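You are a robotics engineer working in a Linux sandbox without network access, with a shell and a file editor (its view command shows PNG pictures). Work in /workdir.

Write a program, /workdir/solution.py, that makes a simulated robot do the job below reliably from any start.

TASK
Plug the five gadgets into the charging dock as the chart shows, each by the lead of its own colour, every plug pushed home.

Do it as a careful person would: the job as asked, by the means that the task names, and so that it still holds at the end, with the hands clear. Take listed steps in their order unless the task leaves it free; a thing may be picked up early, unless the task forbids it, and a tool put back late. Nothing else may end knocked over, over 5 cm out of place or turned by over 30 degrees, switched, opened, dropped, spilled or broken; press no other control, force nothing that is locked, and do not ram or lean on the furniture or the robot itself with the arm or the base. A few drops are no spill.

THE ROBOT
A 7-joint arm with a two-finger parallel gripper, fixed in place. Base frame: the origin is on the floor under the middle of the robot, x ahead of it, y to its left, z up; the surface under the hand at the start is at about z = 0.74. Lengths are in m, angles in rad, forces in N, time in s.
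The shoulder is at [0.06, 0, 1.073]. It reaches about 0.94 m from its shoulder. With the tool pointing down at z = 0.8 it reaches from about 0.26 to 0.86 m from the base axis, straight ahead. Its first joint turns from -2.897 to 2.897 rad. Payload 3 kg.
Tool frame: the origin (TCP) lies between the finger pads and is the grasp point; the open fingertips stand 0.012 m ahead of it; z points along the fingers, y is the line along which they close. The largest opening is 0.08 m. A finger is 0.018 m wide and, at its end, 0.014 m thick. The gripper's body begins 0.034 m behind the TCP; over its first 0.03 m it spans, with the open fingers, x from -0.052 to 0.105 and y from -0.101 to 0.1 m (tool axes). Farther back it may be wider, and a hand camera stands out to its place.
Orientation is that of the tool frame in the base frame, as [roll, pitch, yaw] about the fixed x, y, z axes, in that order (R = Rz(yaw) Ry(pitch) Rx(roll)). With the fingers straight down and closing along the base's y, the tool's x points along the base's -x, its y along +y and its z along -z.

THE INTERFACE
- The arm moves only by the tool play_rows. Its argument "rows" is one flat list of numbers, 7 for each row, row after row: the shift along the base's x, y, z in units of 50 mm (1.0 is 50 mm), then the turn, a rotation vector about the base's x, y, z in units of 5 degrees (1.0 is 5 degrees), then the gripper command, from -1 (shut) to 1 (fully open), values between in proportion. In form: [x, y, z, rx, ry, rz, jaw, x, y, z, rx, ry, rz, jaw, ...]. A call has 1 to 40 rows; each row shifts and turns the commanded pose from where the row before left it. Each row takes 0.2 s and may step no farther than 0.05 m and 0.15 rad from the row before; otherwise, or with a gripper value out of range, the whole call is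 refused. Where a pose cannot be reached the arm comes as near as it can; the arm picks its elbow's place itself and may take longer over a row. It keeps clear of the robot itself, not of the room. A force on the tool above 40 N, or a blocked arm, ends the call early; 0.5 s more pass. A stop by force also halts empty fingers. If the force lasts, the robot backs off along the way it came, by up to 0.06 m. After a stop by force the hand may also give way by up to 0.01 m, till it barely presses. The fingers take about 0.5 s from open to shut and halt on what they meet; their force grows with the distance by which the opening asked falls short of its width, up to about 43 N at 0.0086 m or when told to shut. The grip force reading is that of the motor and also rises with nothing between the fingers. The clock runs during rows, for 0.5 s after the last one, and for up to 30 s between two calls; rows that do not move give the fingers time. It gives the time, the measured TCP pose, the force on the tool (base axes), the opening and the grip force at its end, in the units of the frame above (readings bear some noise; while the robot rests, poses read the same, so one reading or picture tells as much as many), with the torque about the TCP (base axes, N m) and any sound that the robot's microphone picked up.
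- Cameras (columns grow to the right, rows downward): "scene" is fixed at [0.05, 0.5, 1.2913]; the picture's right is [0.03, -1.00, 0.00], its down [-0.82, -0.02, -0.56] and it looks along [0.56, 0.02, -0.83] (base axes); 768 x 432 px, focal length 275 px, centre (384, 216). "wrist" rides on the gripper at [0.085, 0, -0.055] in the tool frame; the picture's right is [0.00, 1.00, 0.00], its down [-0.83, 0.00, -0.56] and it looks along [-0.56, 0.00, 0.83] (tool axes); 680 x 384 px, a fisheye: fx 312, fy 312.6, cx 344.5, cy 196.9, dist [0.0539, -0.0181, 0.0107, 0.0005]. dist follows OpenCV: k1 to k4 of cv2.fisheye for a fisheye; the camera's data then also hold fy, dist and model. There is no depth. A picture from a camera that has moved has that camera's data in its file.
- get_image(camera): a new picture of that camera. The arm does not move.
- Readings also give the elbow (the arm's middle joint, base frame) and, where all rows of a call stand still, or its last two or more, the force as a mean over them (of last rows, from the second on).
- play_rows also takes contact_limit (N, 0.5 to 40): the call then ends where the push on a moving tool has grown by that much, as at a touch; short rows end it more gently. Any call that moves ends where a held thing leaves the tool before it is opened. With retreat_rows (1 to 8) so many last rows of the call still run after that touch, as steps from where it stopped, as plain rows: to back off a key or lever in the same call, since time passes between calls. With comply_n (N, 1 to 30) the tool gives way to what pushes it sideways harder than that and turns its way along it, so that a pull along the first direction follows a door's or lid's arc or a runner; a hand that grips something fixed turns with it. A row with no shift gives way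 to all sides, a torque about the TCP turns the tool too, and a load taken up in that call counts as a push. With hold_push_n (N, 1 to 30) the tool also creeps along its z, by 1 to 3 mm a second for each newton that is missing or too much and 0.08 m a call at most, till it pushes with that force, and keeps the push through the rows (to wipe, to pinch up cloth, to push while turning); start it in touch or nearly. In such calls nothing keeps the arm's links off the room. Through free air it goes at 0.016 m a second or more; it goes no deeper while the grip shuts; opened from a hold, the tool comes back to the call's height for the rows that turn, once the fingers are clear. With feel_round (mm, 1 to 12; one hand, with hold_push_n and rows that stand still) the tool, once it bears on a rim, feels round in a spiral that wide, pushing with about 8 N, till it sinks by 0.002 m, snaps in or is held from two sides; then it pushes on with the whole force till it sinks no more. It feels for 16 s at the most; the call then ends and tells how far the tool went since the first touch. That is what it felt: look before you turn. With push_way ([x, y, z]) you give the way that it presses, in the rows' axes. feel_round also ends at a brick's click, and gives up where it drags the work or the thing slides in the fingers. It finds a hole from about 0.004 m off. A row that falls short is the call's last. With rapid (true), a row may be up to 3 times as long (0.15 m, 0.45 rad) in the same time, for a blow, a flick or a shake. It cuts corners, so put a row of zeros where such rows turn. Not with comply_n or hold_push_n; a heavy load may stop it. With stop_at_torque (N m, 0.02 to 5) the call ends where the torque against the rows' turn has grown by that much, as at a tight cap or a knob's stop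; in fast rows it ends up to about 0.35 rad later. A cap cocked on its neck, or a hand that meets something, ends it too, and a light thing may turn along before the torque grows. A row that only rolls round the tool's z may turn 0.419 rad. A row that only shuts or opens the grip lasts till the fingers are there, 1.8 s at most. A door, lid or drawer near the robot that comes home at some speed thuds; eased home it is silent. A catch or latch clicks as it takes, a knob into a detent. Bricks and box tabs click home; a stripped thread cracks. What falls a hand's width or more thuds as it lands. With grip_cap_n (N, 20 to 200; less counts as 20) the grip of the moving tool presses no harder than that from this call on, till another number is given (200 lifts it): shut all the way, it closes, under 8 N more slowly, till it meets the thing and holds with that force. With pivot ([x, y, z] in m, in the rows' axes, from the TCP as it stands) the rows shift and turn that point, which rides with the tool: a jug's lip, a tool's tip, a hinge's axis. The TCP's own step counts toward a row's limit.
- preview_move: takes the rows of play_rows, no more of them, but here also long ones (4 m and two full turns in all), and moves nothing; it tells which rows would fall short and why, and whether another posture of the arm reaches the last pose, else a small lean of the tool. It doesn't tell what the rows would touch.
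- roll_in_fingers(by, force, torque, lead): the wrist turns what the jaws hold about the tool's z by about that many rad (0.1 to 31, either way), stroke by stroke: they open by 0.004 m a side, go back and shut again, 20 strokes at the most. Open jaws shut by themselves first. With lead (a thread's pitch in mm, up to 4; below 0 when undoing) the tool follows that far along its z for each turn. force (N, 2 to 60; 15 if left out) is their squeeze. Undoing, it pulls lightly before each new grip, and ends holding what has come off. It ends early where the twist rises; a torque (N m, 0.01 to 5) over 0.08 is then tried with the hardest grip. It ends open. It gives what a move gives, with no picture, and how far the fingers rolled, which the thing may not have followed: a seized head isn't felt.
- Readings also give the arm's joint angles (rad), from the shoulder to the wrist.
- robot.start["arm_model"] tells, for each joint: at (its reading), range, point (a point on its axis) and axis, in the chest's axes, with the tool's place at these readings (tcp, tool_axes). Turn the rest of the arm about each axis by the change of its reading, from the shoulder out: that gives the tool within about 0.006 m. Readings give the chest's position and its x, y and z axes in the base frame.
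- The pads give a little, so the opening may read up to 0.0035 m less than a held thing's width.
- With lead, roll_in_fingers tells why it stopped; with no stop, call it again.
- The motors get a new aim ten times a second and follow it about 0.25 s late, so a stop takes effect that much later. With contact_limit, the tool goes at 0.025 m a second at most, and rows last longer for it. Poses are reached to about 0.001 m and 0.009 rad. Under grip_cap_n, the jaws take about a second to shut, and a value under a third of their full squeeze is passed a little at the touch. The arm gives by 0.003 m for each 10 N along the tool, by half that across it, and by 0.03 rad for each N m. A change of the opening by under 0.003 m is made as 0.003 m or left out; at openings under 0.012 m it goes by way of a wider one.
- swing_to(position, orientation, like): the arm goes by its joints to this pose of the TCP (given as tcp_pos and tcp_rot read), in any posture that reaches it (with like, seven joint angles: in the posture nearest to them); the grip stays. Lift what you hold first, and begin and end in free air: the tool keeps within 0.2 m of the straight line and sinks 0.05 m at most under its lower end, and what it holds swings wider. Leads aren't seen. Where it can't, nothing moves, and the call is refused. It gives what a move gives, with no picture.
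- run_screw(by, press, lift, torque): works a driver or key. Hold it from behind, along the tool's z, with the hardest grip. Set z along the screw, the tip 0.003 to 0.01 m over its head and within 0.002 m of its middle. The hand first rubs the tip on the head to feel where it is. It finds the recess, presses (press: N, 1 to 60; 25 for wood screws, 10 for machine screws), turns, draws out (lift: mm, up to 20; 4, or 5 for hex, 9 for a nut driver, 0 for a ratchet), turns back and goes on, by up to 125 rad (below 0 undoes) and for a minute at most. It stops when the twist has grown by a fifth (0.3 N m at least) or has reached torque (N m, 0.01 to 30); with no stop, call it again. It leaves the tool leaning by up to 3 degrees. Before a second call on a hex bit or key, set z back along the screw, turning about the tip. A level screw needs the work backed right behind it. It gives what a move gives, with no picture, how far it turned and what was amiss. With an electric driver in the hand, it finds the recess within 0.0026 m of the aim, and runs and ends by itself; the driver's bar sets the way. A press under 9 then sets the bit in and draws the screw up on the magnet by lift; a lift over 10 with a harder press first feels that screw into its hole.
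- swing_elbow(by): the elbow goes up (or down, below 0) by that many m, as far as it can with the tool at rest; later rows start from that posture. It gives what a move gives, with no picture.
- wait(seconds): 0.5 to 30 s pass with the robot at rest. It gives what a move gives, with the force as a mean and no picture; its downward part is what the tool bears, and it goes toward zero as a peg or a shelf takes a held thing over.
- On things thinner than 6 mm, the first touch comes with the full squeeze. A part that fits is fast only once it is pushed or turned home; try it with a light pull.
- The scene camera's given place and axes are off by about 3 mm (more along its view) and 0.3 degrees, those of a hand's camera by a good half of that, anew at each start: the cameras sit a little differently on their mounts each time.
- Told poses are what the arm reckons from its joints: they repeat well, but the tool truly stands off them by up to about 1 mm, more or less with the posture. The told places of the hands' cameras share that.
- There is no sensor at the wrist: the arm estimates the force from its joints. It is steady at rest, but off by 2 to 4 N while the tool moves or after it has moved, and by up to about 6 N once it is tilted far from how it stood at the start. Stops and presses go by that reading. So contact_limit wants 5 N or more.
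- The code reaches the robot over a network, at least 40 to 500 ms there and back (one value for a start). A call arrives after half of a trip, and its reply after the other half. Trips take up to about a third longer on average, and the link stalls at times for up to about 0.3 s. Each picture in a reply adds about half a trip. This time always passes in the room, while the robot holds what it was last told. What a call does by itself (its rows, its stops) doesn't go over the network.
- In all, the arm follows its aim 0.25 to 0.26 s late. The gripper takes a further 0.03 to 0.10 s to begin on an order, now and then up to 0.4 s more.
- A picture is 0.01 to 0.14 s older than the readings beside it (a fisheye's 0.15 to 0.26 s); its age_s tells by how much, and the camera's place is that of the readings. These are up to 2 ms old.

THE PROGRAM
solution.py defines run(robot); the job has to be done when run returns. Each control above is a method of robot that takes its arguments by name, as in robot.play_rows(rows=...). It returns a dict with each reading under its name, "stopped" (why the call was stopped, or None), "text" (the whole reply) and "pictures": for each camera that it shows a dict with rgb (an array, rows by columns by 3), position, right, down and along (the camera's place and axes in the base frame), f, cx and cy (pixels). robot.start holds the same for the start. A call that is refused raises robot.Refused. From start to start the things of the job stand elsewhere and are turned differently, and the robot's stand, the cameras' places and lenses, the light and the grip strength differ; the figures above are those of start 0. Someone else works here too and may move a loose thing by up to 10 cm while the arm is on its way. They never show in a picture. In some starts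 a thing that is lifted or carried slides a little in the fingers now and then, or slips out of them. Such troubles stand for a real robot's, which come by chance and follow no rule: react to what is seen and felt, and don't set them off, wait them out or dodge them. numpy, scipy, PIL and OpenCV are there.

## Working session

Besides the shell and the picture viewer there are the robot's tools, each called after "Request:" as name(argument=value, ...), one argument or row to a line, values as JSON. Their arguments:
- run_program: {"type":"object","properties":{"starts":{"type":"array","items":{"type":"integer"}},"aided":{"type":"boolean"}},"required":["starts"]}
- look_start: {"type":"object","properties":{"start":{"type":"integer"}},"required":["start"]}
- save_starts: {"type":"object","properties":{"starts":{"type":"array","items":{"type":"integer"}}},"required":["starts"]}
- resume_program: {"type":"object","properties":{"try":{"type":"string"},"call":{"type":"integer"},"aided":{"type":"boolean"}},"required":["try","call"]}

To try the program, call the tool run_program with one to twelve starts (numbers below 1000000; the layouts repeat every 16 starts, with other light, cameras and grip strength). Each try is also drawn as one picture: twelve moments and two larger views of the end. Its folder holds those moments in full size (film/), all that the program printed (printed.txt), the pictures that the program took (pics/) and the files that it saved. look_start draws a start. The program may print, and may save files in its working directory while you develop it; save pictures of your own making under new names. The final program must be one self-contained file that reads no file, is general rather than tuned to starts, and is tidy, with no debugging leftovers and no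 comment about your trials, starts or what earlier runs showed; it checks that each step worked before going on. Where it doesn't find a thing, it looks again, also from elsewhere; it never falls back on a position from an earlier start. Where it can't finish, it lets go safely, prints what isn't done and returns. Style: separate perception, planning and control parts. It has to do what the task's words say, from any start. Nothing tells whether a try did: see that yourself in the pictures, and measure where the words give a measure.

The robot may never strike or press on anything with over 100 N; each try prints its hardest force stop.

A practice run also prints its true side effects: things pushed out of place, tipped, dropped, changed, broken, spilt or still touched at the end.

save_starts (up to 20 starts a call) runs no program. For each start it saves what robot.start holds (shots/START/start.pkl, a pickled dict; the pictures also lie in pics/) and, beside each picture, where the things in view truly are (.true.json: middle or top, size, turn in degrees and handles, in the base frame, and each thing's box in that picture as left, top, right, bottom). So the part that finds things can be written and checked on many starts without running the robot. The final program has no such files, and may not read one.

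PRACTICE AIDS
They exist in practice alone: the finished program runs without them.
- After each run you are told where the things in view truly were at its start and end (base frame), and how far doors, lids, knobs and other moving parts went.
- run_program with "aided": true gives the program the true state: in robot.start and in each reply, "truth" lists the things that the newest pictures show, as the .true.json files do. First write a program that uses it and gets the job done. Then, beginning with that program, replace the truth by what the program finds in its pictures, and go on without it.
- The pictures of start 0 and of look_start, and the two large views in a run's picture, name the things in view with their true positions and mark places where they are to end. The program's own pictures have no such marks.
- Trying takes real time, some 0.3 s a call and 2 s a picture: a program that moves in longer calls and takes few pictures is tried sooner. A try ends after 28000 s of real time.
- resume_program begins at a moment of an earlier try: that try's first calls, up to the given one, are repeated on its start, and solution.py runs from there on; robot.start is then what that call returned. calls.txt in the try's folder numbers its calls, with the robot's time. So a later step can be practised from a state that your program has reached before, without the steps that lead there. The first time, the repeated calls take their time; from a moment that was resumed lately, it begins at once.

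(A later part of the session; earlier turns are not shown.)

```bash
cd /workdir; cat src/t_skills.py
```

```text
# How far a plug may sit from where it is thought to, between the pads: across, along (m) and turned (rad).
JUST_FELT = np.array([0.0007, 0.0005, 0.04])
SINCE_MOVED = np.array([0.0015, 0.003, 0.15])
JUST_TURNED = np.array([0.002, 0.0025, 0.17])
PRESSED_PITCH = 0.12            # how far a plug's tip rises when it is pressed on the table by its rear end
SHALLOW = 0.0025                # a tip that goes no deeper has not got past the mouth of its hole
PAD_GIVE = 5e-5                 # how far a plug moves along the pads for each newton on its tip


class Handling:
    """Takes one plug from the table into its socket."""

    def __init__(self, arm, bench, views, colour, socket, anchor, failures):
        self.arm, self.kinematics, self.bench, self.views = arm, arm.kinematics, bench, views
        self.room, self.table = Room(bench.without(socket), clutter(views, bench)), bench.site.table
        self.colour, self.socket, self.anchor, self.failures = colour, socket, anchor, failures
        self.grip = None                                    # the held plug, in the tool's frame

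    def plug_in(self, plug):
        """Puts in a plug that lies on the table or, without one, pulls out the seated one and lays its lead anew."""
        try:
            if plug:
                self.take(plug)
                self.stand_up()
            else:
                self.pull_out()
            self.lay_out_lead(self.failures)
            self.insert()
        except Setback as setback:
            note("SETBACK", setback)
            self.give_up()
            raise

    def give_up(self):
        """Lays down in the open whatever is held, and leaves the hand open and raised."""
        arm = self.arm
        arm.aim = arm.pose
        if self.grip is not None and arm.opening > 0.002:
            arm.shift(0.015 * UP, step=0.005, grip_cap_n=200)
            wrong_way = self.grip.on_edge and best_hold_angle(self.room, self.kinematics, self.grip, self.socket, False) is None
            roll = 36 * (-1) ** self.failures if wrong_way else 0
            pose = plan_put_down(self.room, self.kinematics, self.grip, arm.pose, self.anchor, roll, self.failures)
            route = pose and self.route_to(raised(pose, 0.012))
            if route and arm.move(*route, contact_limit=12):
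                arm.move(pose, step=0.004, contact_limit=6)
        self.let_go(max(0.024, arm.opening + 0.006))

    # -- moving and feeling ---------------------------------------------------------------------------

    def route_to(self, goal):
        """A way for the held plug: low over the table's front, but over the cords near the dock."""
        near_dock = max(self.bench.site.local(self.grip.carried(*pose).tip)[1] for pose in (self.arm.pose, goal)) > -0.01
        height = OVER_THE_CORDS - 0.07 * (self.anchor is None) if near_dock else LOW
        return plan_route(self.room, self.kinematics, self.arm.aim, goal, self.grip.across, height, self.grip)

    def carry(self, *route):
        """Takes the held plug along a way, and gives up if its cord holds it back."""
        if not self.arm.move(*route, contact_limit=12):
            raise Setback("the plug was held up on its way")
        if self.arm.opening < 0.003:
            raise Setback("the plug slipped out of the fingers")

    def carry_to(self, goal):
        route = self.route_to(goal)
        if route is None:
            raise Setback("there is no free way for the plug")
        self.carry(*route)

    def touch(self, way):
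        """Moves the tool this way till it touches."""
        if self.arm.shift(way, step=0.004, contact_limit=5):
            raise Missed("nothing was touched")

    def sits_square(self):
        """Tells from the opening whether the pads bear on two faces of the plug, and takes note which."""
        ways = [replace(self.grip, on_edge=way) for way in ways_to_lie(self.grip.shape)]
        self.grip = min(ways, key=lambda way: abs(way.across - self.arm.held_width))
        return abs(self.grip.across - self.arm.held_width) < (0.0012 if self.grip.shape == SMALL_ROUND else 0.0009)

    def check_grip(self):
        if not self.sits_square():
            raise Setback("the plug is not square between the fingers")

    def see_shoulder(self, view, reach=0.011):
        shoulder = Shoulder(view, self.arm.pose, self.colour, self.grip, reach)
        if shoulder.ray is None:
            raise Setback("the plug is not seen in the fingers")
        return shoulder

    def let_go(self, opening):
        """Takes the load off the fingers, opens them and draws them straight up."""
        arm = self.arm
        arm.move(arm.pose)
        arm.jaws(opening)
        self.grip = None
        arm.shift(0.035 * UP, step=0.007)

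    # -- taking ---------------------------------------------------------------------------------------

    def take(self, plug):
        """Ends with the plug held squarely by its rear end, at an angle from which it can be stood on its tip."""
        arm = self.arm
        plug = self.look_closely(plug, self.choose_grasp(plug))
        grasp = self.choose_grasp(plug)
        self.come_down(grasp)
        arm.jaws(0)
        self.take_note_of(grasp.plug)
        if not 0 < hold_angle(self.grip) < 100:
            raise Setback("the plug has to be laid elsewhere first")
        if hold_angle(self.grip) < STEEPEST_HOLD and arm.position[2] < grasp.pose[0][2] + 0.002 and self.is_held_well():
            return
        grasp = plan_flattening(self.room, self.kinematics, self.grip, arm.pose, self.anchor)
        if grasp is None:
            raise Setback("there is no room to lay the plug flat")
        self.carry_to(raised(grasp.pose, 0.012))
        self.take_anew(grasp)

    def take_anew(self, grasp):
        """Presses the held plug on the table with the hand at its full lean and, till it is held well, shuts on it again.

        One that its cord holds on a corner is taken by its upper half and pressed down: that rolls it onto a face."""
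        arm, pressing = self.arm, True
        for _ in range(4):
            if pressing:
                self.press_down(grasp)
            self.take_note_of(lying(self.grip.shape, grasp.plug.centre, grasp.plug.axis, self.table, self.grip.on_edge,
                                    PRESSED_PITCH * pressing))
            if self.is_held_well():
                return
            plug, pressing = self.grip.carried(*arm.pose), not self.sits_square()
            grasp = Grasp.of(lying(plug.shape, plug.centre, plug.axis, self.table, plug.on_edge), TAKE_LEAN)
            if self.room.clearance(grasp.pose, grasp.opening) < 0.002:
                break
            arm.jaws(plug.shape.diagonal + 0.003)
            arm.move(raised(grasp.pose, PRESS_LIFT * pressing), step=0.004)
            arm.jaws(0)
        raise Setback("the plug is not held squarely by its rear end")

    def press_down(self, grasp):
        """Presses the plug on the table with a light grip, so that it turns and slides till the fingers are down too."""
        self.arm.rest(2, grip_cap_n=20)
        self.arm.move(raised(grasp.pose, -0.005), step=0.002)
        note("pressed", self.arm.position[2] - grasp.pose[0][2], self.arm.force, self.arm.opening)
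        self.arm.move(grasp.pose, step=0.002, grip_cap_n=200)

    def take_note_of(self, plug):
        """Works out how this plug sits now that the fingers have shut on it and brought it into line."""
        arm = self.arm
        if arm.opening < 0.003:
            raise Setback("the fingers missed the plug")
        middle = plug.centre - ((plug.centre - arm.position) @ arm.axes[:, 1]) * arm.axes[:, 1]
        heading = arm.axes[:, 0] * np.sign(level(arm.axes[:, 0]) @ plug.axis)
        self.grip = lying(plug.shape, middle, heading, plug.bottom, plug.on_edge, plug.pitch).seen_from(*arm.pose)
        self.sits_square()
        self.grip.centre += (self.grip.height - plug.height) / 2 * arm.axes[2]
        note("shut", self.grip, tool_lean(arm.axes), arm.opening, arm.squeeze)

    def is_held_well(self):
        """Looks where along the fingers the plug sits, and tells whether it is held squarely by its rear end."""
        arm, view = self.arm, self.arm.look()
        self.grip = slid(self.grip, along=-self.see_shoulder(view, 0.032).miss(self.grip))
        self.grip = centred(view, arm.pose, self.colour, self.grip)
        middle, area = pinch(self.grip)
        behind = (self.grip.centre - middle) @ self.grip.axis
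        note("along", behind, int(area * 1e6), self.grip)
        return self.sits_square() and area > 28e-6 and behind > (0.0045 if self.grip.shape == WIDE else 0.002)

    def choose_grasp(self, plug):
        grasp = plan_grasp(self.room, self.kinematics, plug, self.failures)
        if grasp is None and self.anchor is None:
            self.tow(plug)
            raise Setback("the plug had to be drawn out into the open first")
        if grasp is None:
            raise OutOfReach("the hand has no room round the plug")
        return grasp

    def go_over(self, pose, opening):
        arm = self.arm
        arm.set_jaws(opening)
        near = np.linalg.norm(pose[0] - arm.aim[0]) + 0.1 * np.linalg.norm(turn_between(arm.aim[1], pose[1])) < 0.04
        route = plan_route(self.room, self.kinematics, arm.aim, pose, opening, 0.0 if near else OVER_THE_CORDS)
        if route is None or not (arm.move(*route[:-1]) and arm.move(pose, step=0.015)):
            raise Setback("the hand did not get over the plug")

    def look_closely(self, plug, grasp):
        """Brings the hand over the plug and looks at it and at what lies round it."""
        over = raised(grasp.pose, HOVER)
        first = plan_second_look(self.room, self.kinematics, plug, over)
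        self.go_over(first or over, 0.05)
        views = [self.arm.look()]
        if first:
            self.arm.move(over)
            views.append(self.arm.look())
        plug = refit_lying(views, self.bench, self.colour, plug)
        note("over", plug, tool_lean(self.arm.axes), grasp.opening)
        if plug.misfit > WORST_MISFIT * (1 + min(self.failures, 3) / 2):
            raise Setback("the plug is no longer where it was")
        steepest = min(views, key=lambda view: unit(plug.centre - view.place)[2])
        self.room.renew(plug.centre, 0.05, clutter([steepest], self.bench))
        return plug

    def come_down(self, grasp):
        """Lowers the open fingers to the table. What keeps them well above it is swept aside."""
        arm = self.arm
        self.go_over(raised(grasp.pose, HOVER), grasp.opening)
        arm.move(raised(grasp.pose, 0.025), step=0.008)
        for limit in (7, 12):
            arm.move(grasp.pose, step=0.005, contact_limit=limit)
            note("down", arm.position[2] - grasp.pose[0][2], tool_lean(arm.axes), grasp.opening)
            if arm.position[2] < grasp.pose[0][2] + 0.0012:
                return
        if arm.position[2] > grasp.pose[0][2] + 0.0045:
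            if self.room.clearance(arm.pose, grasp.opening + 0.025) > 0.002:
                arm.jaws(grasp.opening + 0.025)
            raise Setback("the fingers did not get down to the table")

    def tow(self, plug):
        """Gets a plug out of a corner by its cord."""
        arm, cord = self.arm, follow_cord(self.views, self.bench, self.colour, plug)
        tow = plan_tow(self.room, self.kinematics, plug, cord, self.failures)
        if tow is None:
            raise Setback("the hand has no room round the plug or its cord")
        grasp, goal = tow
        note("tow", self.bench.site.local(grasp.pose[0]) * 1000, self.bench.site.local(goal[0]) * 1000, len(cord))
        self.come_down(grasp)
        arm.jaws(0)
        note("cord", arm.opening)
        route = plan_route(self.room, self.kinematics, arm.aim, goal, 0.004, 0.04)
        if route and arm.opening > 0.001:
            arm.move(*route, contact_limit=8)

    def take_seated(self, above):
        """Shuts the fingers on the plug that stands in the socket, so much above its home."""
        arm = self.arm
        regrip = plan_regrip(self.room, self.kinematics, self.socket)
        if regrip is None:
            raise Setback("the hand has no room at the socket")
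        grip, home = regrip
        self.go_over(raised(home, HOVER), 0.022)
        if not arm.move(raised(home, above), step=0.005, contact_limit=8):
            raise Setback("the fingers did not get round the seated plug")
        arm.jaws(0)
        note("regrip", arm.opening)
        return grip

    def pull_out(self):
        """Pulls the seated wide plug out of the dock."""
        self.grip = self.take_seated(0.0)
        self.bench.forget(self.socket)
        self.arm.shift(0.025 * UP, step=0.003)
        note("pulled", self.arm.force, self.arm.opening)
        self.check_grip()

    def press_again(self):
        """Pushes on a plug that stands proud of its socket."""
        try:
            self.take_seated(0.004)
            self.arm.shift(-0.016 * UP, step=0.002, contact_limit=28)
        finally:
            self.let_go(0.022)

    # -- turning it in the fingers --------------------------------------------------------------------

    def stand_up(self):
        """Turns the plug in the fingers till the hand can put it upright into its socket."""
        for turns in range(4):
            wanted = best_hold_angle(self.room, self.kinematics, self.grip, self.socket, turns > 0)
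            if wanted is None:
                raise Setback("the hand has no room at the socket")
            turn_by = wanted - hold_angle(self.grip)
            if turn_by == 0:
                return
            self.turn_on_its_tip(turn_by)
            self.measure_grip()
        raise Setback("the plug would not turn in the fingers")

    def turn_on_its_tip(self, turn_by):
        """Presses the plug's tip on something flat and, with a light grip, moves the hand on over it."""
        arm, spot = self.arm, plan_prop(self.room, self.kinematics, self.grip, self.arm.pose, self.anchor, turn_by)
        if spot is None:
            raise Setback("there is no room to turn the plug, as it is held")
        place, heading, tilt = spot
        self.go_to_stand(place, heading, tilt)
        free = arm.force[2]
        self.touch(-0.024 * UP)
        note("prop", self.bench.site.local(place) * 1000, int(tilt), int(turn_by), "touch", -self.depth_in(place))
        arm.rest(3, grip_cap_n=20)
        tip = self.grip.carried(*arm.aim).tip
        for turned in np.linspace(0, turn_by, 2 + int(abs(turn_by) / 7))[1:]:
            force = PROP_FORCE - 0.4 * np.sign(turn_by) * np.clip(tilt + turned, -PROP_TILT, PROP_TILT)
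            for _ in range(4):
                if (missing := force - (arm.force[2] - free)) > 2:
                    arm.shift(-missing / 3000 * UP, step=0.002)
                    tip = tip - missing / 3000 * UP
            arm.move(prop_pose(self.grip, tip, heading, tilt, turned), step=0.002)
            note("stroked", force, arm.force - free * UP)
        arm.shift(0.014 * UP, step=0.008, grip_cap_n=200)
        self.grip = pivoted(self.grip, turn_by)
        self.check_grip()

    def go_to_stand(self, place, heading, tilt):
        """Brings the held plug's tip just over this place."""
        over = raised(upright_pose(self.grip, place, heading, tilt), 0.012)
        if np.linalg.norm(over[0] - self.arm.position) > 0.05:
            self.carry_to(over)
        self.arm.move(over)

    def measure_grip(self):
        """Finds out how the plug sits now: by two touches on the table, with the hand leaning either way, and by a look."""
        arm, touches = self.arm, []
        spot = plan_feeling(self.room, self.kinematics, self.grip, arm.pose, self.anchor)
        if spot is None:
            raise Setback("there is no room to feel how the plug sits")
        for tilt in FEEL_ANGLES:
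            self.go_to_stand(*spot, tilt)
            self.touch(-0.024 * UP)
            touches.append(arm.pose)
            arm.shift(0.01 * UP)
        view = arm.look()
        shoulder = self.see_shoulder(view)
        tip_end = TipEnd(view, arm.pose, slid(self.grip, along=-shoulder.miss(self.grip)))

        def errors(grip):
            first, second = (grip.carried(*pose).bottom for pose in touches)
            metal = np.arcsinh((tip_end.miss(grip) - shoulder.miss(grip)) / 0.00017)
            return shoulder.miss(grip) / 0.00015, metal, (first - second) / 0.0003, (second - self.table) / 0.0008

        note("expected", self.grip)
        self.grip = centred(view, arm.pose, self.colour, fit_grip(self.grip, JUST_TURNED, errors))
        note("pivoted", self.grip, arm.opening, np.array(errors(self.grip)) + 1e-9)
        if np.linalg.norm(errors(self.grip)) > 4.5:
            raise Setback("it is not clear how the plug sits in the fingers")

    # -- putting it in --------------------------------------------------------------------------------

    def lay_out_lead(self, failures):
        """Lifts a loose lead clear of the others and lets it down again with its small plug in the open."""
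        arm, heading = self.arm, self.bench.site.heading(0)
        way = self.anchor is None and plan_laying(self.room, self.kinematics, self.grip, self.socket.place, failures)
        if not way:
            return
        hanging, landed = way
        self.carry(raised(arm.aim, 0.06))
        arm.move((arm.aim[0] + (hanging[0] - arm.aim[0]) * (0.4, 0.4, 1), arm.aim[1]), hanging, step=0.02)
        arm.straighten()
        arm.rest(5)
        note("hanging", self.bench.site.local(hanging[0]) * 1000)
        arm.move(landed, upright_pose(self.grip, self.socket.place + 0.17 * UP, heading), step=0.015)
        note("laid")

    def insert(self):
        """Taps the plug into its socket. Where that fails, its grip is felt for anew and it is tried at another slant."""
        for tries, slant in enumerate((0, 3, -7)):
            heading = plan_insertion(self.room, self.kinematics, self.grip, self.socket)
            if heading is None:
                raise Setback("the hand has no room at the socket")
            hole, free = self.feel_for_hole(heading, careful=tries > 0)
            if hole is None:
                self.lay_out_lead(self.failures + tries + 3)
                continue
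            self.grip = swung(self.grip, slant)
            if self.tap_in(hole, heading, free):
                self.let_go(0.022 if self.socket.shape == WIDE else 0.028)
                note("after")
                return
        raise Missed("the plug did not go into the hole")

    def feel_for_hole(self, heading, careful):
        """Finds the hole's place, None if a cord lies on it, and the force on the free tool; corrects the grip.

        To be careful is to feel with a leaning plug too. That is also done if the plug is seen to have moved in the fingers."""
        arm, site, socket = self.arm, self.bench.site, self.socket
        self.carry_to(upright_pose(self.grip, socket.place + 0.04 * UP, heading))
        view = arm.look()
        shoulder = self.see_shoulder(view)
        found = find_hole(view, socket.place, site, socket.shape.hole, 0.003 if socket.shape == WIDE else 0.006)
        note("hover", shoulder.miss(self.grip), found and found[1], arm.joints)
        careful |= abs(shoulder.miss(self.grip)) > (0.00035 if socket.shape == WIDE else 0.0008)
        spread = SINCE_MOVED if careful else JUST_FELT
        self.grip = fit_grip(self.grip, spread, lambda grip: shoulder.miss(grip) / 0.00015)
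        for side in (1, -1, 0.9):
            place = socket.place + side * self.beside_hole()
            free, touches = self.touch_top(upright_pose(self.grip, place, heading)), [arm.pose]
            note("touch", -self.depth_in(place), arm.force[2] - free)
            if self.depth_in(place) > -0.0018:
                break
        else:
            return None, free
        leaning = careful and plan_leaning_touch(self.room, self.kinematics, self.grip,
                                                 socket.place - 0.016 * site.back if socket.shape == WIDE else place, heading)
        if leaning:
            self.touch_top(leaning)
            touches.append(arm.pose)
            note("leaning", tool_lean(arm.axes), -self.depth_in(place))
        self.grip, hole = locate_hole(self.grip, spread, shoulder, touches, socket, found and (view, found[0]))
        note("grip", self.grip, "hole", site.local(hole) - site.local(socket.place))
        return hole, free

    def beside_hole(self):
        """The way from the hole to a flat part of the top next to it."""
        site = self.bench.site
        if self.socket.shape == WIDE:
            return 0.008 * site.back
        return -0.0115 * np.sign(site.local(self.socket.place)[0] + 0.01) * site.along

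    def touch_top(self, pose):
        """Comes down toward this pose till the plug touches. Gives the upward force on the free tool."""
        arm, over = self.arm, raised(pose, 0.008)
        arm.move(raised(arm.aim, 0.006 * (arm.aim[0][2] < over[0][2] + 0.01)), over, step=0.01)
        free = arm.force[2]
        self.touch(-0.016 * UP)
        return free

    def depth_in(self, hole):
        return hole[2] - self.grip.carried(*self.arm.pose).bottom

    def tap_in(self, hole, heading, free):
        """Taps round the hole's likeliest place till the tip goes in, and pushes it home. False if it does not."""
        arm, plane, shape = self.arm, np.array([np.cross(UP, heading), heading]), self.socket.shape
        search = TapSearch((0.0005, 0.0007) if shape == WIDE else (0.0008, 0.0009), (0.0005, 0.001))
        stray, top, snaps = np.zeros(2), 0.0, arm.snaps

        def lower(offset, height):
            """Comes down at this offset from the hole; gives the offset that the tip has in fact."""
            pose = upright_pose(self.grip, hole + (offset - stray) @ plane, heading)
            up = (arm.aim[0] + (pose[0][2] + 0.004 - arm.aim[0][2]) * UP, arm.aim[1])
            arm.move(up, raised(pose, 0.004), step=0.006)
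            arm.move(raised(pose, height), step=0.002)
            return plane @ (self.grip.carried(*arm.pose).tip - hole)

        def sunk():
            return self.depth_in(hole) - PAD_GIVE * (arm.force[2] - free)

        stray = lower(np.zeros(2), 0.001)
        for _ in range(7):
            aim = search.next()
            offset = lower(aim, -0.003)
            if sunk() > top + 0.00025:
                arm.shift(-0.003 * UP, step=0.002)
            note("tap", aim, offset, self.depth_in(hole), arm.force[2] - free)
            if sunk() > top + (0.0003 if shape == SMALL_FLAT else 0.0018):
                top = sunk()
                if self.push_home(hole, free, snaps):
                    return True
                if self.depth_in(hole) > SHALLOW:
                    return self.stays_stuck(hole)
            top = min(top, sunk())
            search.missed(offset)
            stray = stray + 0.6 * (offset - aim)
        arm.shift(0.01 * UP)
        return False

    def push_home(self, hole, free, snaps):
        """Pushes straight down till the plug snaps in; False if it does not.

        Where it sticks, it is rocked about its tip, first the way it gave, and then pushed harder."""
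        arm, column, shape = self.arm, self.arm.position, self.grip.shape
        rocks, side, hardest = iter((5, -10, 14, -18, 9)), None, 24
        for _ in range(50):
            depth, push, snapped = self.depth_in(hole), arm.force[2] - free, arm.snaps > snaps
            note("push", depth, push, snapped, arm.position - column, arm.force)
            if snapped and push > 15:
                note("home", depth, push, snapped)
                return True
            if not snapped and (depth > shape.tip + 0.007 or (shape == WIDE and push > 13 and depth < 0.0042)):
                break
            if not snapped and (push > hardest or (push > 17 and depth < SHALLOW)):
                note("JAM", depth, push, (arm.position - column) @ arm.axes[:, :2])
                if (side and depth < SHALLOW) or (angle := next(rocks, None)) is None:
                    break
                side = side or np.copysign(1, (column - arm.position) @ level(arm.axes[:, 0]))
                swing, tip = turn(np.radians(side * angle) * arm.axes[:, 1]), self.grip.carried(*arm.pose).tip
                arm.move((tip + swing @ (arm.position - tip) - 0.004 * UP, swing @ arm.aim[1]), step=0.001)
                column, hardest = arm.position, 29
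            else:
                arm.shift(0.5 * (column - arm.position) * (1, 1, 0) - np.clip((33 - push) / 4000, 0.0015, 0.004) * UP, step=0.002)
        return False

    def stays_stuck(self, hole):
        """Draws the plug just out of the hole. If the gadget comes along, it is set back with the plug in it."""
        arm, shape, pushed = self.arm, self.socket.shape, self.arm.aim
        arm.move(raised(arm.pose, min(self.depth_in(hole), shape.tip) + 0.01), step=0.003)
        if shape == WIDE or find_hole(arm.look(), hole, self.bench.site, shape.hole, 0.004):
            return False
        note("stuck")
        arm.move(pushed, step=0.003, contact_limit=25)
        return True
```

```bash
cd /workdir; cat src/u_job.py
```

```text
# ======================================================================================================
# The job
# ======================================================================================================

# Places of the wrist camera (along, back, height in the dock's frame) with the hand's heading and lean.
SURVEY_VIEWS = ((-0.15, -0.03, 0.27, -65, 0), (-0.03, -0.03, 0.24, 0, 0), (0.17, 0, 0.29, 85, 0), (0, -0.07, 0.26, 0, -28))
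SPARE_SURVEY_VIEWS = ((0.1, -0.05, 0.25, 10, -10), (-0.08, -0.1, 0.26, -10, -25), (0.04, -0.12, 0.3, 0, -30), (-0.1, 0, 0.3, -30, 0))
TABLE_VIEWS = ((0.15, -0.135, 0.33, 0, 15), (-0.15, -0.135, 0.33, 0, 15))
SPARE_TABLE_VIEWS = ((-0.28, -0.04, 0.33, -40, 20), (0, -0.05, 0.33, 0, 20), (0.28, -0.04, 0.33, 40, 20))
CHECK_VIEWS = ((-0.1, -0.17, 0.17, 0, -25), (0, -0.17, 0.19, 0, -22), (0.1, -0.17, 0.17, 0, -25))
LOOKOUTS = ((0.4, 0.4, 1.08), (0.5, 0.0, 1.08), (0.4, -0.35, 1.08))         # TCP places from which to look for the dock
TRIES = 12                      # setbacks after which a lead is given up
PATIENCE = 6                    # setbacks after which a lead that is half done no longer comes first


class Job:
    """Finds out where things are, then puts in one plug after the other."""

    def __init__(self, robot):
        self.robot, self.arm = robot, Arm(robot)
        self.bench = self.chart = None
        self.failures, self.proud = collections.Counter(), []

    def do(self):
        try:
            self.survey()
            self.plug_in_all()
        except (Setback, self.robot.Refused) as setback:
            print("Stopped:", setback)
        self.stand_clear()
        self.report()

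    # -- looking --------------------------------------------------------------------------------------

    def look_from(self, site, along, back, height, heading, lean):
        arm = self.arm
        goal = viewpoint(site.at(along, back, height), site.heading(heading), lean)
        arm.move(raised(arm.aim, max(0.0, site.table + 0.24 - arm.aim[0][2])))
        arm.set_jaws(0.08)
        arm.move(raised(goal, max(0.0, site.table + 0.24 - goal[0][2])), goal)
        return arm.look()

    def sightings(self):
        """Pictures in which to seek the dock: those of the start, and then new ones from elsewhere."""
        arm = self.arm
        yield [View(picture) for picture in self.robot.start["pictures"].values()]
        for place in np.array(LOOKOUTS):
            arm.move(raised(arm.aim, max(0.0, place[2] - arm.aim[0][2])), (place, tool_axes(-place)))
            yield [arm.look(), View(self.robot.get_image(camera="scene")["pictures"]["scene"])]

    def go_to_the_dock(self):
        """Ends over the dock: its rough site and a view of it."""
        arm = self.arm
        for views in self.sightings():
            site, score = max((find_dock(view, (0.45, 0.2), 0.5) for view in views), key=lambda found: found[1])
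            position, axes = viewpoint(site.at(0, -0.11, 0.29), site.heading(0), 0)
            if score < DOCK_MATCH or not arm.kinematics.reaches((position, axes)):
                continue
            arm.move(raised(arm.aim, max(0.0, position[2] + 0.04 - arm.position[2])))
            arm.move((np.array([position[0], position[1], arm.aim[0][2]]), axes))
            arm.straighten()
            view = self.look_from(site, 0, -0.11, 0.29, 0, 0)
            site, score = find_dock(view, site.origin, 0.1)
            note("dock", site.origin, score)
            if score > DOCK_MATCH:
                return site, view
        raise Setback("the dock was not found")

    def survey(self):
        """Finds the dock, the gadgets' sockets and what the chart says."""
        site, view = self.go_to_the_dock()
        views = [view] + [self.look_from(site, *place) for place in SURVEY_VIEWS[:-1]]
        for place in SURVEY_VIEWS[-1:] + SPARE_SURVEY_VIEWS:
            views.append(self.look_from(site, *place))
            site, self.arm.lens, agreeing = calibrate(views, site)
            sockets = {colour: find_socket(views, site, colour) for colour in COLOURS}
            self.bench = Bench(site, {colour: socket for colour, socket in sockets.items() if socket})
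            self.chart = next(filter(None, (read_chart(view, self.bench) for view in views[4:])), None)
            note("survey", agreeing, self.chart, {c: s and np.round(site.local(s.place) * 1000, 1).tolist() for c, s in sockets.items()})
            if agreeing >= 12 and self.chart and all(sockets.values()):
                return
        if agreeing < 6 or not self.chart:
            raise Setback("the dock's slots or the chart could not be made out")

    def look_over(self, places):
        """Views from these places, beginning at the nearer end."""
        site = self.bench.site
        places = min(places, places[::-1], key=lambda way: np.linalg.norm(site.at(*way[0][:3]) - self.arm.position))
        views = [self.look_from(site, *places[0])]
        self.arm.straighten()
        return views + [self.look_from(site, *place) for place in places[1:]]

    # -- choosing -------------------------------------------------------------------------------------

    def ends(self, colour):
        """The two sockets that the lead of this colour has to join."""
        return Socket(self.bench.site.slot(self.chart[colour]), WIDE), self.bench.sockets[colour]

    def open_ends(self, colour):
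        return [socket for socket in self.ends(colour) if not self.bench.is_taken(socket)]

    def leads_to_do(self):
        """The leads still worth trying; low gadgets come first, so that the hand has room at them."""
        colours = sorted(self.bench.sockets, key=lambda colour: self.bench.sockets[colour].place[2])
        return [colour for colour in colours if self.open_ends(colour) and self.failures[colour] < TRIES]

    def next_plug(self, views):
        """The colour and the pose of the plug to take next, or None.

        A lead that is half done comes first; its plug is None if it is not seen or keeps failing. Then comes one that lies on
        top, in the open."""
        room, kinematics, options = Room(self.bench, clutter(views, self.bench)), self.arm.kinematics, []
        for rank, colour in enumerate(self.leads_to_do()):
            ends, failures = self.open_ends(colour), self.failures[colour]
            found = find_plugs(views, self.bench, colour, [end.shape for end in ends])
            plug = found.get(ends[0].shape)
            if len(ends) == 1 and failures < PATIENCE:
                return colour, None if failures % 4 == 3 else plug
            if plug:
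                cramped = Grasp.of(plug, TAKE_LEAN).trouble(room, kinematics, 3) is None
                cost = 1.5 * crossings_over(views, self.bench, colour, plug) + cramped + 0.4 * failures + 0.01 * rank
                options.append((cost, colour, plug))
        return min(options, key=lambda option: option[0])[1:] if options else None

    # -- doing ----------------------------------------------------------------------------------------

    def plug_in_next(self):
        views = self.look_over(TABLE_VIEWS)
        choice = self.next_plug(views)
        if choice is None or choice[1] is None:
            views += self.look_over(SPARE_TABLE_VIEWS)
            choice = self.next_plug(views)
        if choice is None:
            self.failures.update(self.leads_to_do() * 3)
            return
        colour, plug = choice
        note("next", colour, plug)
        wide, small = self.ends(colour)
        socket = small if plug and plug.shape != WIDE else wide
        try:
            try:
                self.put_in(views, colour, socket, plug)
            except OutOfReach:
                self.put_in(views, colour, wide, None)
        except Setback as setback:
            self.failures[colour] += 1
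            if isinstance(setback, Missed) and not self.bench.is_taken(small):
                self.find_gadget_again(colour)

    def handling(self, views, colour, socket):
        other = next(end for end in self.ends(colour) if end.shape != socket.shape)
        anchor = other.place if self.bench.is_taken(other) else None
        return Handling(self.arm, self.bench, views, colour, socket, anchor, self.failures[colour])

    def put_in(self, views, colour, socket, plug):
        """Puts in this plug; without one, the lead is laid out anew."""
        if plug is None:
            if self.bench.is_taken(self.bench.sockets[colour]):
                raise Setback("the wide plug is not found or cannot be taken")
            self.failures[colour] += 1
        self.handling(views, colour, socket).plug_in(plug)
        self.bench.seated.append(socket)

    def find_gadget_again(self, colour):
        socket = find_socket(self.look_over(SURVEY_VIEWS), self.bench.site, colour)
        note("again", colour, socket and socket.place - self.bench.sockets[colour].place)
        if socket:
            self.bench.sockets[colour] = replace(self.bench.sockets[colour], place=socket.place)

    def check_seats(self):
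        """Looks at the plugs that were put in, presses on those that stand proud, and tells whether all were home."""
        views, all_home = self.look_over(CHECK_VIEWS), True
        self.proud = []
        for colour in self.bench.sockets:
            for socket in filter(self.bench.is_taken, self.ends(colour)):
                seat = seat_of(views, self.bench.site, colour, socket)
                all_home &= seat == "home"
                if seat == "gone":
                    self.bench.forget(socket)
                elif seat == "proud":
                    self.proud.append((colour, socket))
        return all_home, views

    def plug_in_all(self):
        for last_round in (False, False, True):
            while self.leads_to_do():
                self.plug_in_next()
            all_home, views = self.check_seats()
            if all_home or last_round:
                return
            for colour, socket in self.proud:
                with contextlib.suppress(Setback):
                    self.handling(views, colour, socket).press_again()

    def stand_clear(self):
        arm = self.arm
        arm.move(raised(arm.aim, max(0.0, TABLE_Z + 0.27 - arm.aim[0][2])))

    def report(self):
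        for colour in COLOURS:
            if not self.chart or colour not in self.bench.sockets:
                print(f"Not done: the {colour} lead, as its sockets were not found.")
                continue
            for end in self.open_ends(colour):
                print(f"Not done: the {'wide' if end.shape == WIDE else 'small'} {colour} plug is not in its socket.")
        for colour, end in self.proud:
            print(f"Not done: the {'wide' if end.shape == WIDE else 'small'} {colour} plug does not look pushed home.")


def run(robot):
    Job(robot).do()
```

```bash
cd /workdir; cat src/g_grip.py src/n_room.py src/s_arm.py
```

```text
def slid(grip, across=0.0, along=0.0, angle=0.0):
    """A held plug after it has slid and turned between the pads."""
    axes = turn([0, angle, 0]) @ grip.axes
    hold = grip.hold + along * grip.axis + across * np.cross([0, 1.0, 0], grip.axis)
    return replace(grip, centre=hold + HOLD_BEHIND * axes[:, 0], axes=axes)


def pinch(grip):
    """Where the pads bear on a held plug's side: the middle and the area of that patch."""
    side = sheet(grip.centre, grip.axis, grip.axes[:, 2], grip.shape.length / 2, grip.height / 2, 0.0005).reshape(-1, 3)
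    inside = np.clip(np.minimum(0.009 - np.abs(side[:, 0]), 0.012 - side[:, 2]) / 0.0005 + 0.5, 1e-6, 1)
    return inside @ side / inside.sum(), inside.mean() * grip.shape.length * grip.height


def pivot_of(grip):
    """The point about which a held plug turns when its tip is pushed round."""
    return pinch(grip)[0] - 0.004 * grip.axis


def pivoted(grip, degrees):
    """A held plug after its tip has been pushed round by this angle."""
    swing, pivot = turn([0, np.radians(degrees), 0]), pivot_of(grip)
    return replace(grip, centre=pivot + swing @ (grip.centre - pivot), axes=swing @ grip.axes)


def swung(grip, degrees):
    """A held plug with its tip in the same place, but at a greater angle in the fingers."""
    turned = slid(grip, angle=np.radians(degrees))
    return replace(turned, centre=turned.centre + grip.tip - turned.tip)


def edge_in(profile, k):
    """Where a profile steps from one level to another near its k-th value, to a fraction of a value."""
    for _ in range(2):
        k = int(np.clip(round(k), 20, len(profile) - 21))
        before, after = profile[k - 20:k - 10].mean(), profile[k + 10:k + 20].mean()
        k = k - 10.5 + np.clip((profile[k - 10:k + 10] - after) / (before - after), 0, 1).sum()
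    return k


def facing(plug, eye):
    """The normal of the held plug's side that is turned to the camera."""
    return plug.axes[:, 2] * np.sign((eye - plug.centre) @ plug.axes[:, 2])


class Shoulder:
    """The line of sight past the end of a held plug's body, where its colour gives way to the metal."""

    def __init__(self, view, pose, colour, grip, reach):
        plug, self.ray = grip.carried(*pose), None
        steps = np.arange(-reach - 0.003, reach + 0.003, 0.0001)
        line = plug.centre + (plug.shape.length / 2 + steps[:, None]) * plug.axis + plug.height / 2 * facing(plug, view.place)
        strip = line[:, None] + np.linspace(-0.001, 0.001, 7)[:, None] * plug.axes[:, 1]
        shades, tint = view.sample((view.rgb / view.lens.white).astype(np.float32), strip).mean(1), np.array(COLOURS[colour]) - 1 / 3
        paint, coloured = shades @ tint, view.sample(view.colour(colour), strip).mean(1)
        saturation = np.clip(paint / (shades.sum(1) + 0.05) / (tint @ tint), 0, 1)
        on_the_body = np.convolve(coloured > 0.5, np.ones(120))[:len(steps)] > 15
        drop = (on_the_body * np.convolve(coloured + saturation, np.r_[-np.ones(30), np.ones(30)] / 60, "same"))[30:-30]
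        if drop.max() < 0.3:
            return
        self.eye = (view.place - pose[0]) @ pose[1]
        self.ray = unit(line[0] + edge_in(paint, 30 + drop.argmax()) * 0.0001 * plug.axis - view.place) @ pose[1]

    def miss(self, grip):
        """How far the body of this plug ends beyond that line."""
        radius = 0.0012
        corner = grip.centre + (grip.shape.length / 2 - radius) * grip.axis + (grip.height / 2 - radius) * facing(grip, self.eye)
        return (corner - self.eye) @ unit(grip.axis - (grip.axis @ self.ray) * self.ray) + radius


class TipEnd:
    """The line of sight past the end of a held plug's metal, seen against the table. How much of the metal shows tells the angle."""

    def __init__(self, view, pose, grip):
        plug, shape, self.ray = grip.carried(*pose), grip.shape, None
        width, height = (shape.tip_thickness, shape.tip_width) if plug.on_edge else (shape.tip_width, shape.tip_thickness)
        line = plug.tip + np.arange(-0.003, 0.003, 0.0001)[:, None] * plug.axis + height / 2 * facing(plug, view.place)
        strip = line[:, None] + np.linspace(-0.35, 0.35, 15)[:, None] * width * plug.axes[:, 1]
        shades = view.sample((view.rgb / view.lens.white).astype(np.float32), strip).mean(1)
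        metal, table = shades[:15].mean(0), shades[-15:].mean(0)
        if np.linalg.norm(metal - table) > 0.08:
            contrasts = (metal - table, table - (table @ unit(metal)) * unit(metal))
            end = np.mean([edge_in(shades @ contrast, 30) for contrast in contrasts])
            self.eye, self.ray = (view.place - pose[0]) @ pose[1], unit(line[0] + end * 0.0001 * plug.axis - view.place) @ pose[1]

    def miss(self, grip):
        """How far the metal of this plug ends beyond that line."""
        if self.ray is None:
            return 0.0
        return ((grip.parts()[2] - self.eye) @ unit(grip.axis - (grip.axis @ self.ray) * self.ray)).max()


def centred(view, pose, colour, grip):
    """The grip, with its place across the fingers as the camera sees it against the table."""
    plug, reach = grip.carried(*pose), grip.shape.diagonal / 2 + 0.0015
    offsets = np.linspace(-reach, reach, 81)
    line = plug.centre + (plug.shape.length / 2 - np.array([[0.003], [0.004], [0.005]])) * plug.axis
    cover = view.sample(view.cover(colour), line[:, None] + offsets[:, None] * pose[1][:, 1]).mean(0) + 1e-6
    centre = grip.centre.copy()
    centre[1] = np.clip(centre[1] + cover @ offsets / cover.sum(), -0.0015, 0.0015)
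    return replace(grip, centre=centre)


def fit_grip(grip, spread, errors):
    """The way that the plug sits between the pads, within spread (across, along, angle), by these weighted errors."""
    x = least_squares(lambda x: np.r_[x, errors(slid(grip, *(x * spread)))], np.zeros(3)).x
    return slid(grip, *(x * spread))


def locate_hole(grip, spread, shoulder, touches, socket, sighting):
    """The grip and the hole's place together: from the plug's shoulder, touches beside the hole and a sighting of it."""
    play = np.array([0.0007] * 3 if socket.shape == WIDE else [0.0012, 0.0012, 0.0007])      # a gadget stands loosely

    def model(x):
        return slid(grip, *(x[:3] * spread)), socket.place + play * x[3:]

    def errors(x):
        held, hole = model(x)
        seen = (sighting[0].project(hole) - sighting[1]) / 0.5 if sighting else []
        return np.r_[x, shoulder.miss(held) / 0.00015, [(held.carried(*pose).bottom - hole[2]) / 0.0002 for pose in touches], seen]

    return model(least_squares(errors, np.zeros(6)).x)


def seat_of(views, site, colour, socket):
    """How a plug sits, seen from the front: it is "gone", "proud" with its metal showing, or "home"."""
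    heights = np.arange(0.0015, socket.shape.length - 0.002, 0.001)
    front = socket.place + heights[:, None] * UP - socket.shape.tip_thickness / 2 * site.back
    strip = front[:, None] + np.array([[-0.001], [0.0], [0.001]]) * site.along
    paint = np.array([view.sample(view.colour(colour), strip).mean(1) for view in views])
    note("seat", colour, socket.shape == WIDE, ["".join(str(int(p * 9.9)) for p in row) for row in paint])
    if paint[:, heights > 0.011].mean(1).max() < 0.5:
        return "gone"
    return "proud" if paint[:, heights < 0.006].max(0).min() < 0.4 else "home"


# The hand in the tool's axes: palm, the box behind it, camera and wrist, each by a low and a high corner.
HAND = np.array([[[-0.032, -0.101, -0.11], [0.032, 0.101, -0.034]], [[-0.052, -0.045, -0.13], [0.0, 0.045, -0.045]],
                 [[0.03, -0.025, -0.11], [0.106, 0.025, -0.048]], [[-0.05, -0.05, -0.26], [0.05, 0.05, -0.11]]])
HAND_CORNERS = np.array([corner for box in HAND for corner in itertools.product(*box.T)])
WRIST_CAMERA = np.array([0.085, 0.0, -0.055])
FINGER = ((-0.005, 0.012, 0.0146), (-0.013, -0.005, 0.021), (-0.034, -0.013, 0.0265))       # from, to, thickness
FINGER_ENDS = np.array([[-0.009, 0.0, 0.012], [0.009, 0.0, 0.012]])


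@functools.cache
def finger_boxes(opening):
    """Both fingers, each in three pieces, for they grow thicker toward the palm."""
    return np.array([np.sort([[-0.009, side * opening / 2, back], [0.009, side * (opening / 2 + thickness), front]], axis=0)
                     for back, front, thickness in FINGER for side in (1, -1)])


def box_distance(points, boxes):
    """How far each point is from the nearest of these boxes; negative inside."""
    beyond = np.abs(points[:, None] - boxes.mean(1)) - (boxes[:, 1] - boxes[:, 0]) / 2
    return (np.linalg.norm(np.maximum(beyond, 0), axis=2) + np.minimum(beyond.max(2), 0)).min(1)


def box_surface(box):
    """Points on the top and the sides of a box."""
    step = 0.007 if np.prod(box[1] - box[0]) < 0.002 else 0.03
    points = np.stack(np.meshgrid(*[np.linspace(a, b, int((b - a) / step) + 2) for a, b in box.T]), -1).reshape(-1, 3)
    return points[(points == box[1]).any(1) | (points == box[0])[:, :2].any(1)]


class Room:
    """What the hand has to keep off: the fixed things, the table, and if it can, the leads that lie about."""

    def __init__(self, bench, loose=np.zeros((0, 3))):
        self.site, self.loose, self.boxes = bench.site, loose, np.array(bench.boxes())
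        surface = np.vstack([box_surface(box) for box in self.boxes])
        self.fixed = self.site.at(0, 0, 0) + surface @ np.array([self.site.along, self.site.back, UP])

    def clearance(self, pose, opening):
        """The hand's distance from the fixed things and, fingers apart, from the table."""
        position, axes = pose
        near = self.fixed[np.linalg.norm(self.fixed - (position - 0.1 * axes[:, 2]), axis=1) < 0.19]
        gaps = box_distance((near - position) @ axes, np.vstack([HAND, finger_boxes(opening)]))
        return min(gaps.min(initial=1.0), (position[2] + HAND_CORNERS @ axes[2]).min() - self.site.table)

    def plug_clearance(self, plug):
        return box_distance(self.site.local(np.vstack(plug.parts())), self.boxes).min()

    def in_the_way(self, pose, boxes, margin):
        """How many points of the leads lie within a margin of these boxes of the tool."""
        position, axes = pose
        near = self.loose[np.linalg.norm(self.loose - position, axis=1) < 0.16]
        return int((box_distance((near - position) @ axes, boxes) < margin).sum())

    def overlook(self, place, radius):
        """Forgets the bits of lead round a place: they are what is being taken."""
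        self.loose = self.loose[np.linalg.norm(self.loose - place, axis=1) > radius]

    def renew(self, place, radius, loose):
        """Replaces the bits of lead round a place by those of a closer look."""
        self.overlook(place, radius)
        self.loose = np.vstack([self.loose, loose[np.linalg.norm(loose - place, axis=1) < radius]])

    def crowding(self, place, radius):
        return int((np.linalg.norm((self.loose - place)[:, :2], axis=1) < radius).sum())


def viewpoint(place, heading, lean):
    """The tool's pose that puts the wrist camera at this place. It looks straight down at a lean of 34."""
    axes = tool_axes(heading, lean)
    return place - axes @ WRIST_CAMERA, axes


def raised(pose, by):
    return pose[0] + by * UP, pose[1]


def plan_route(room, kinematics, start, goal, opening, lowest, held=None):
    """The corners of a way up, across and down, or None.

    It runs as low as the room allows, with the TCP at least this high, and nearer to the robot where the arm is short."""
    for inward in (0.0, 0.05, 0.1):
        for height in room.site.table + np.arange(lowest, 0.4, 0.02):
            rise, fall = (raised((p - inward * level(p), axes), max(0.0, height - p[2])) for p, axes in (start, goal))
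            across = kinematics.line(rise, fall, 0.02)
            slopes = kinematics.line(start, rise, 0.02) + kinematics.line(goal, fall, 0.02) if inward else []
            limit = min(0.008, *(room.clearance(pose, opening) for pose in ((start, goal) if inward else (rise, fall))))
            if limit <= 0 or any(room.clearance(pose, opening) < limit for pose in across + slopes):
                continue
            if held and not (all(room.plug_clearance(held.carried(*pose)) > 0.006 for pose in across + slopes)
                             and all(held.carried(*pose).tip[2] > room.site.table + 0.008 for pose in across)):
                continue
            if kinematics.reaches(rise, fall, *across[1::3]):
                return [rise, fall, goal]
            break
    return None


# ======================================================================================================
# Control
# ======================================================================================================

class Setback(Exception):
    """A step did not work; the job looks again and starts that plug anew."""


class OutOfReach(Setback):
    """The loose end of a lead lies where the hand cannot take it."""


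class Missed(Setback):
    """A socket is not where it was seen."""


class Arm:
    """Moves the tool to poses. Rows count from the commanded pose, so that is kept beside the measured one."""

    def __init__(self, robot):
        self.robot, self.kinematics = robot, Kinematics(robot.start)
        self.lens, self.jaw, self.reading_error, self.snaps = Lens(), 1.0, np.zeros(3), 0
        self._read(robot.start)
        self.aim = self.pose
        camera = View(robot.start["pictures"]["wrist"])
        self.camera = ((camera.told_place - self.position) @ self.axes, camera.told_axes @ self.axes)

    def _read(self, reply):
        self.position = np.array(reply["tcp_pos"], float) - self.reading_error
        self.axes = Rotation.from_euler("xyz", reply["tcp_rot"]).as_matrix()
        self.force = np.array(reply["wrist_force"], float)
        self.opening = float(reply["gripper_width"])
        self.squeeze = float(reply["grasp_force"])
        self.joints = np.array(reply["joint angles"], float)
        self.text = reply.get("text") or ""
        self.stopped = reply.get("stopped")
        self.snaps += "snap" in self.text

    @property
    def pose(self):
        return self.position, self.axes

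    @property
    def held_width(self):
        """The width of what is held, allowing for the give of the pads."""
        return self.opening + 2.55e-5 * self.squeeze

    def follow(self, poses, **options):
        """Goes through these poses, a row for each. False if that was cut short."""
        for first in range(0, len(poses), 40):
            rows = []
            for position, axes in poses[first:first + 40]:
                rows += [*(position - self.aim[0]) / 0.05, *np.degrees(turn_between(self.aim[1], axes)) / 5, self.jaw]
                self.aim = (position, axes)
            self._read(self.robot.play_rows(rows=[float(v) for v in rows], **options))
            if self.stopped or "out of reach" in self.text:
                self.aim = self.pose
                return False
        return True

    def move(self, *poses, step=0.03, **options):
        """Goes to these poses one after the other, on straight ways."""
        path = [self.aim]
        for pose in poses:
            if np.linalg.norm(pose[0] - path[-1][0]) + np.linalg.norm(turn_between(path[-1][1], pose[1])) > 1e-6:
                path += self.kinematics.line(path[-1], pose, step)
        return self.follow(path[1:], **options)

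    def shift(self, by, **options):
        return self.move((self.aim[0] + by, self.aim[1]), **options)

    def rest(self, rows=2, **options):
        return self.follow([self.aim] * rows, **options)

    def set_jaws(self, opening):
        self.jaw = float(np.clip(opening / 0.04 - 1, -1, 1))

    def jaws(self, opening):
        self.set_jaws(opening)
        self.rest(3)

    def straighten(self):
        """Brings a posture that has wandered back to the plain one. The hand has to be in free air."""
        plain = self.kinematics.solve(*self.aim)
        if plain is None or np.abs(plain - self.joints).max() < 0.3:
            return
        orientation = Rotation.from_matrix(self.aim[1]).as_euler("xyz")
        try:
            self._read(self.robot.swing_to(position=self.aim[0].tolist(), orientation=orientation.tolist(), like=plain.tolist()))
        except self.robot.Refused:
            return
        self.aim = self.pose

    def look(self):
        """Takes a picture at rest. The camera's told pose is steadier than the tool's, so it corrects that."""
        self.rest(1)
        view = View(self.robot.get_image(camera="wrist")["pictures"]["wrist"], self.lens)
        self.axes = view.told_axes.T @ self.camera[1]
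        position = view.told_place - self.axes @ self.camera[0]
        self.reading_error, self.position = self.reading_error + self.position - position, position
        return view
```

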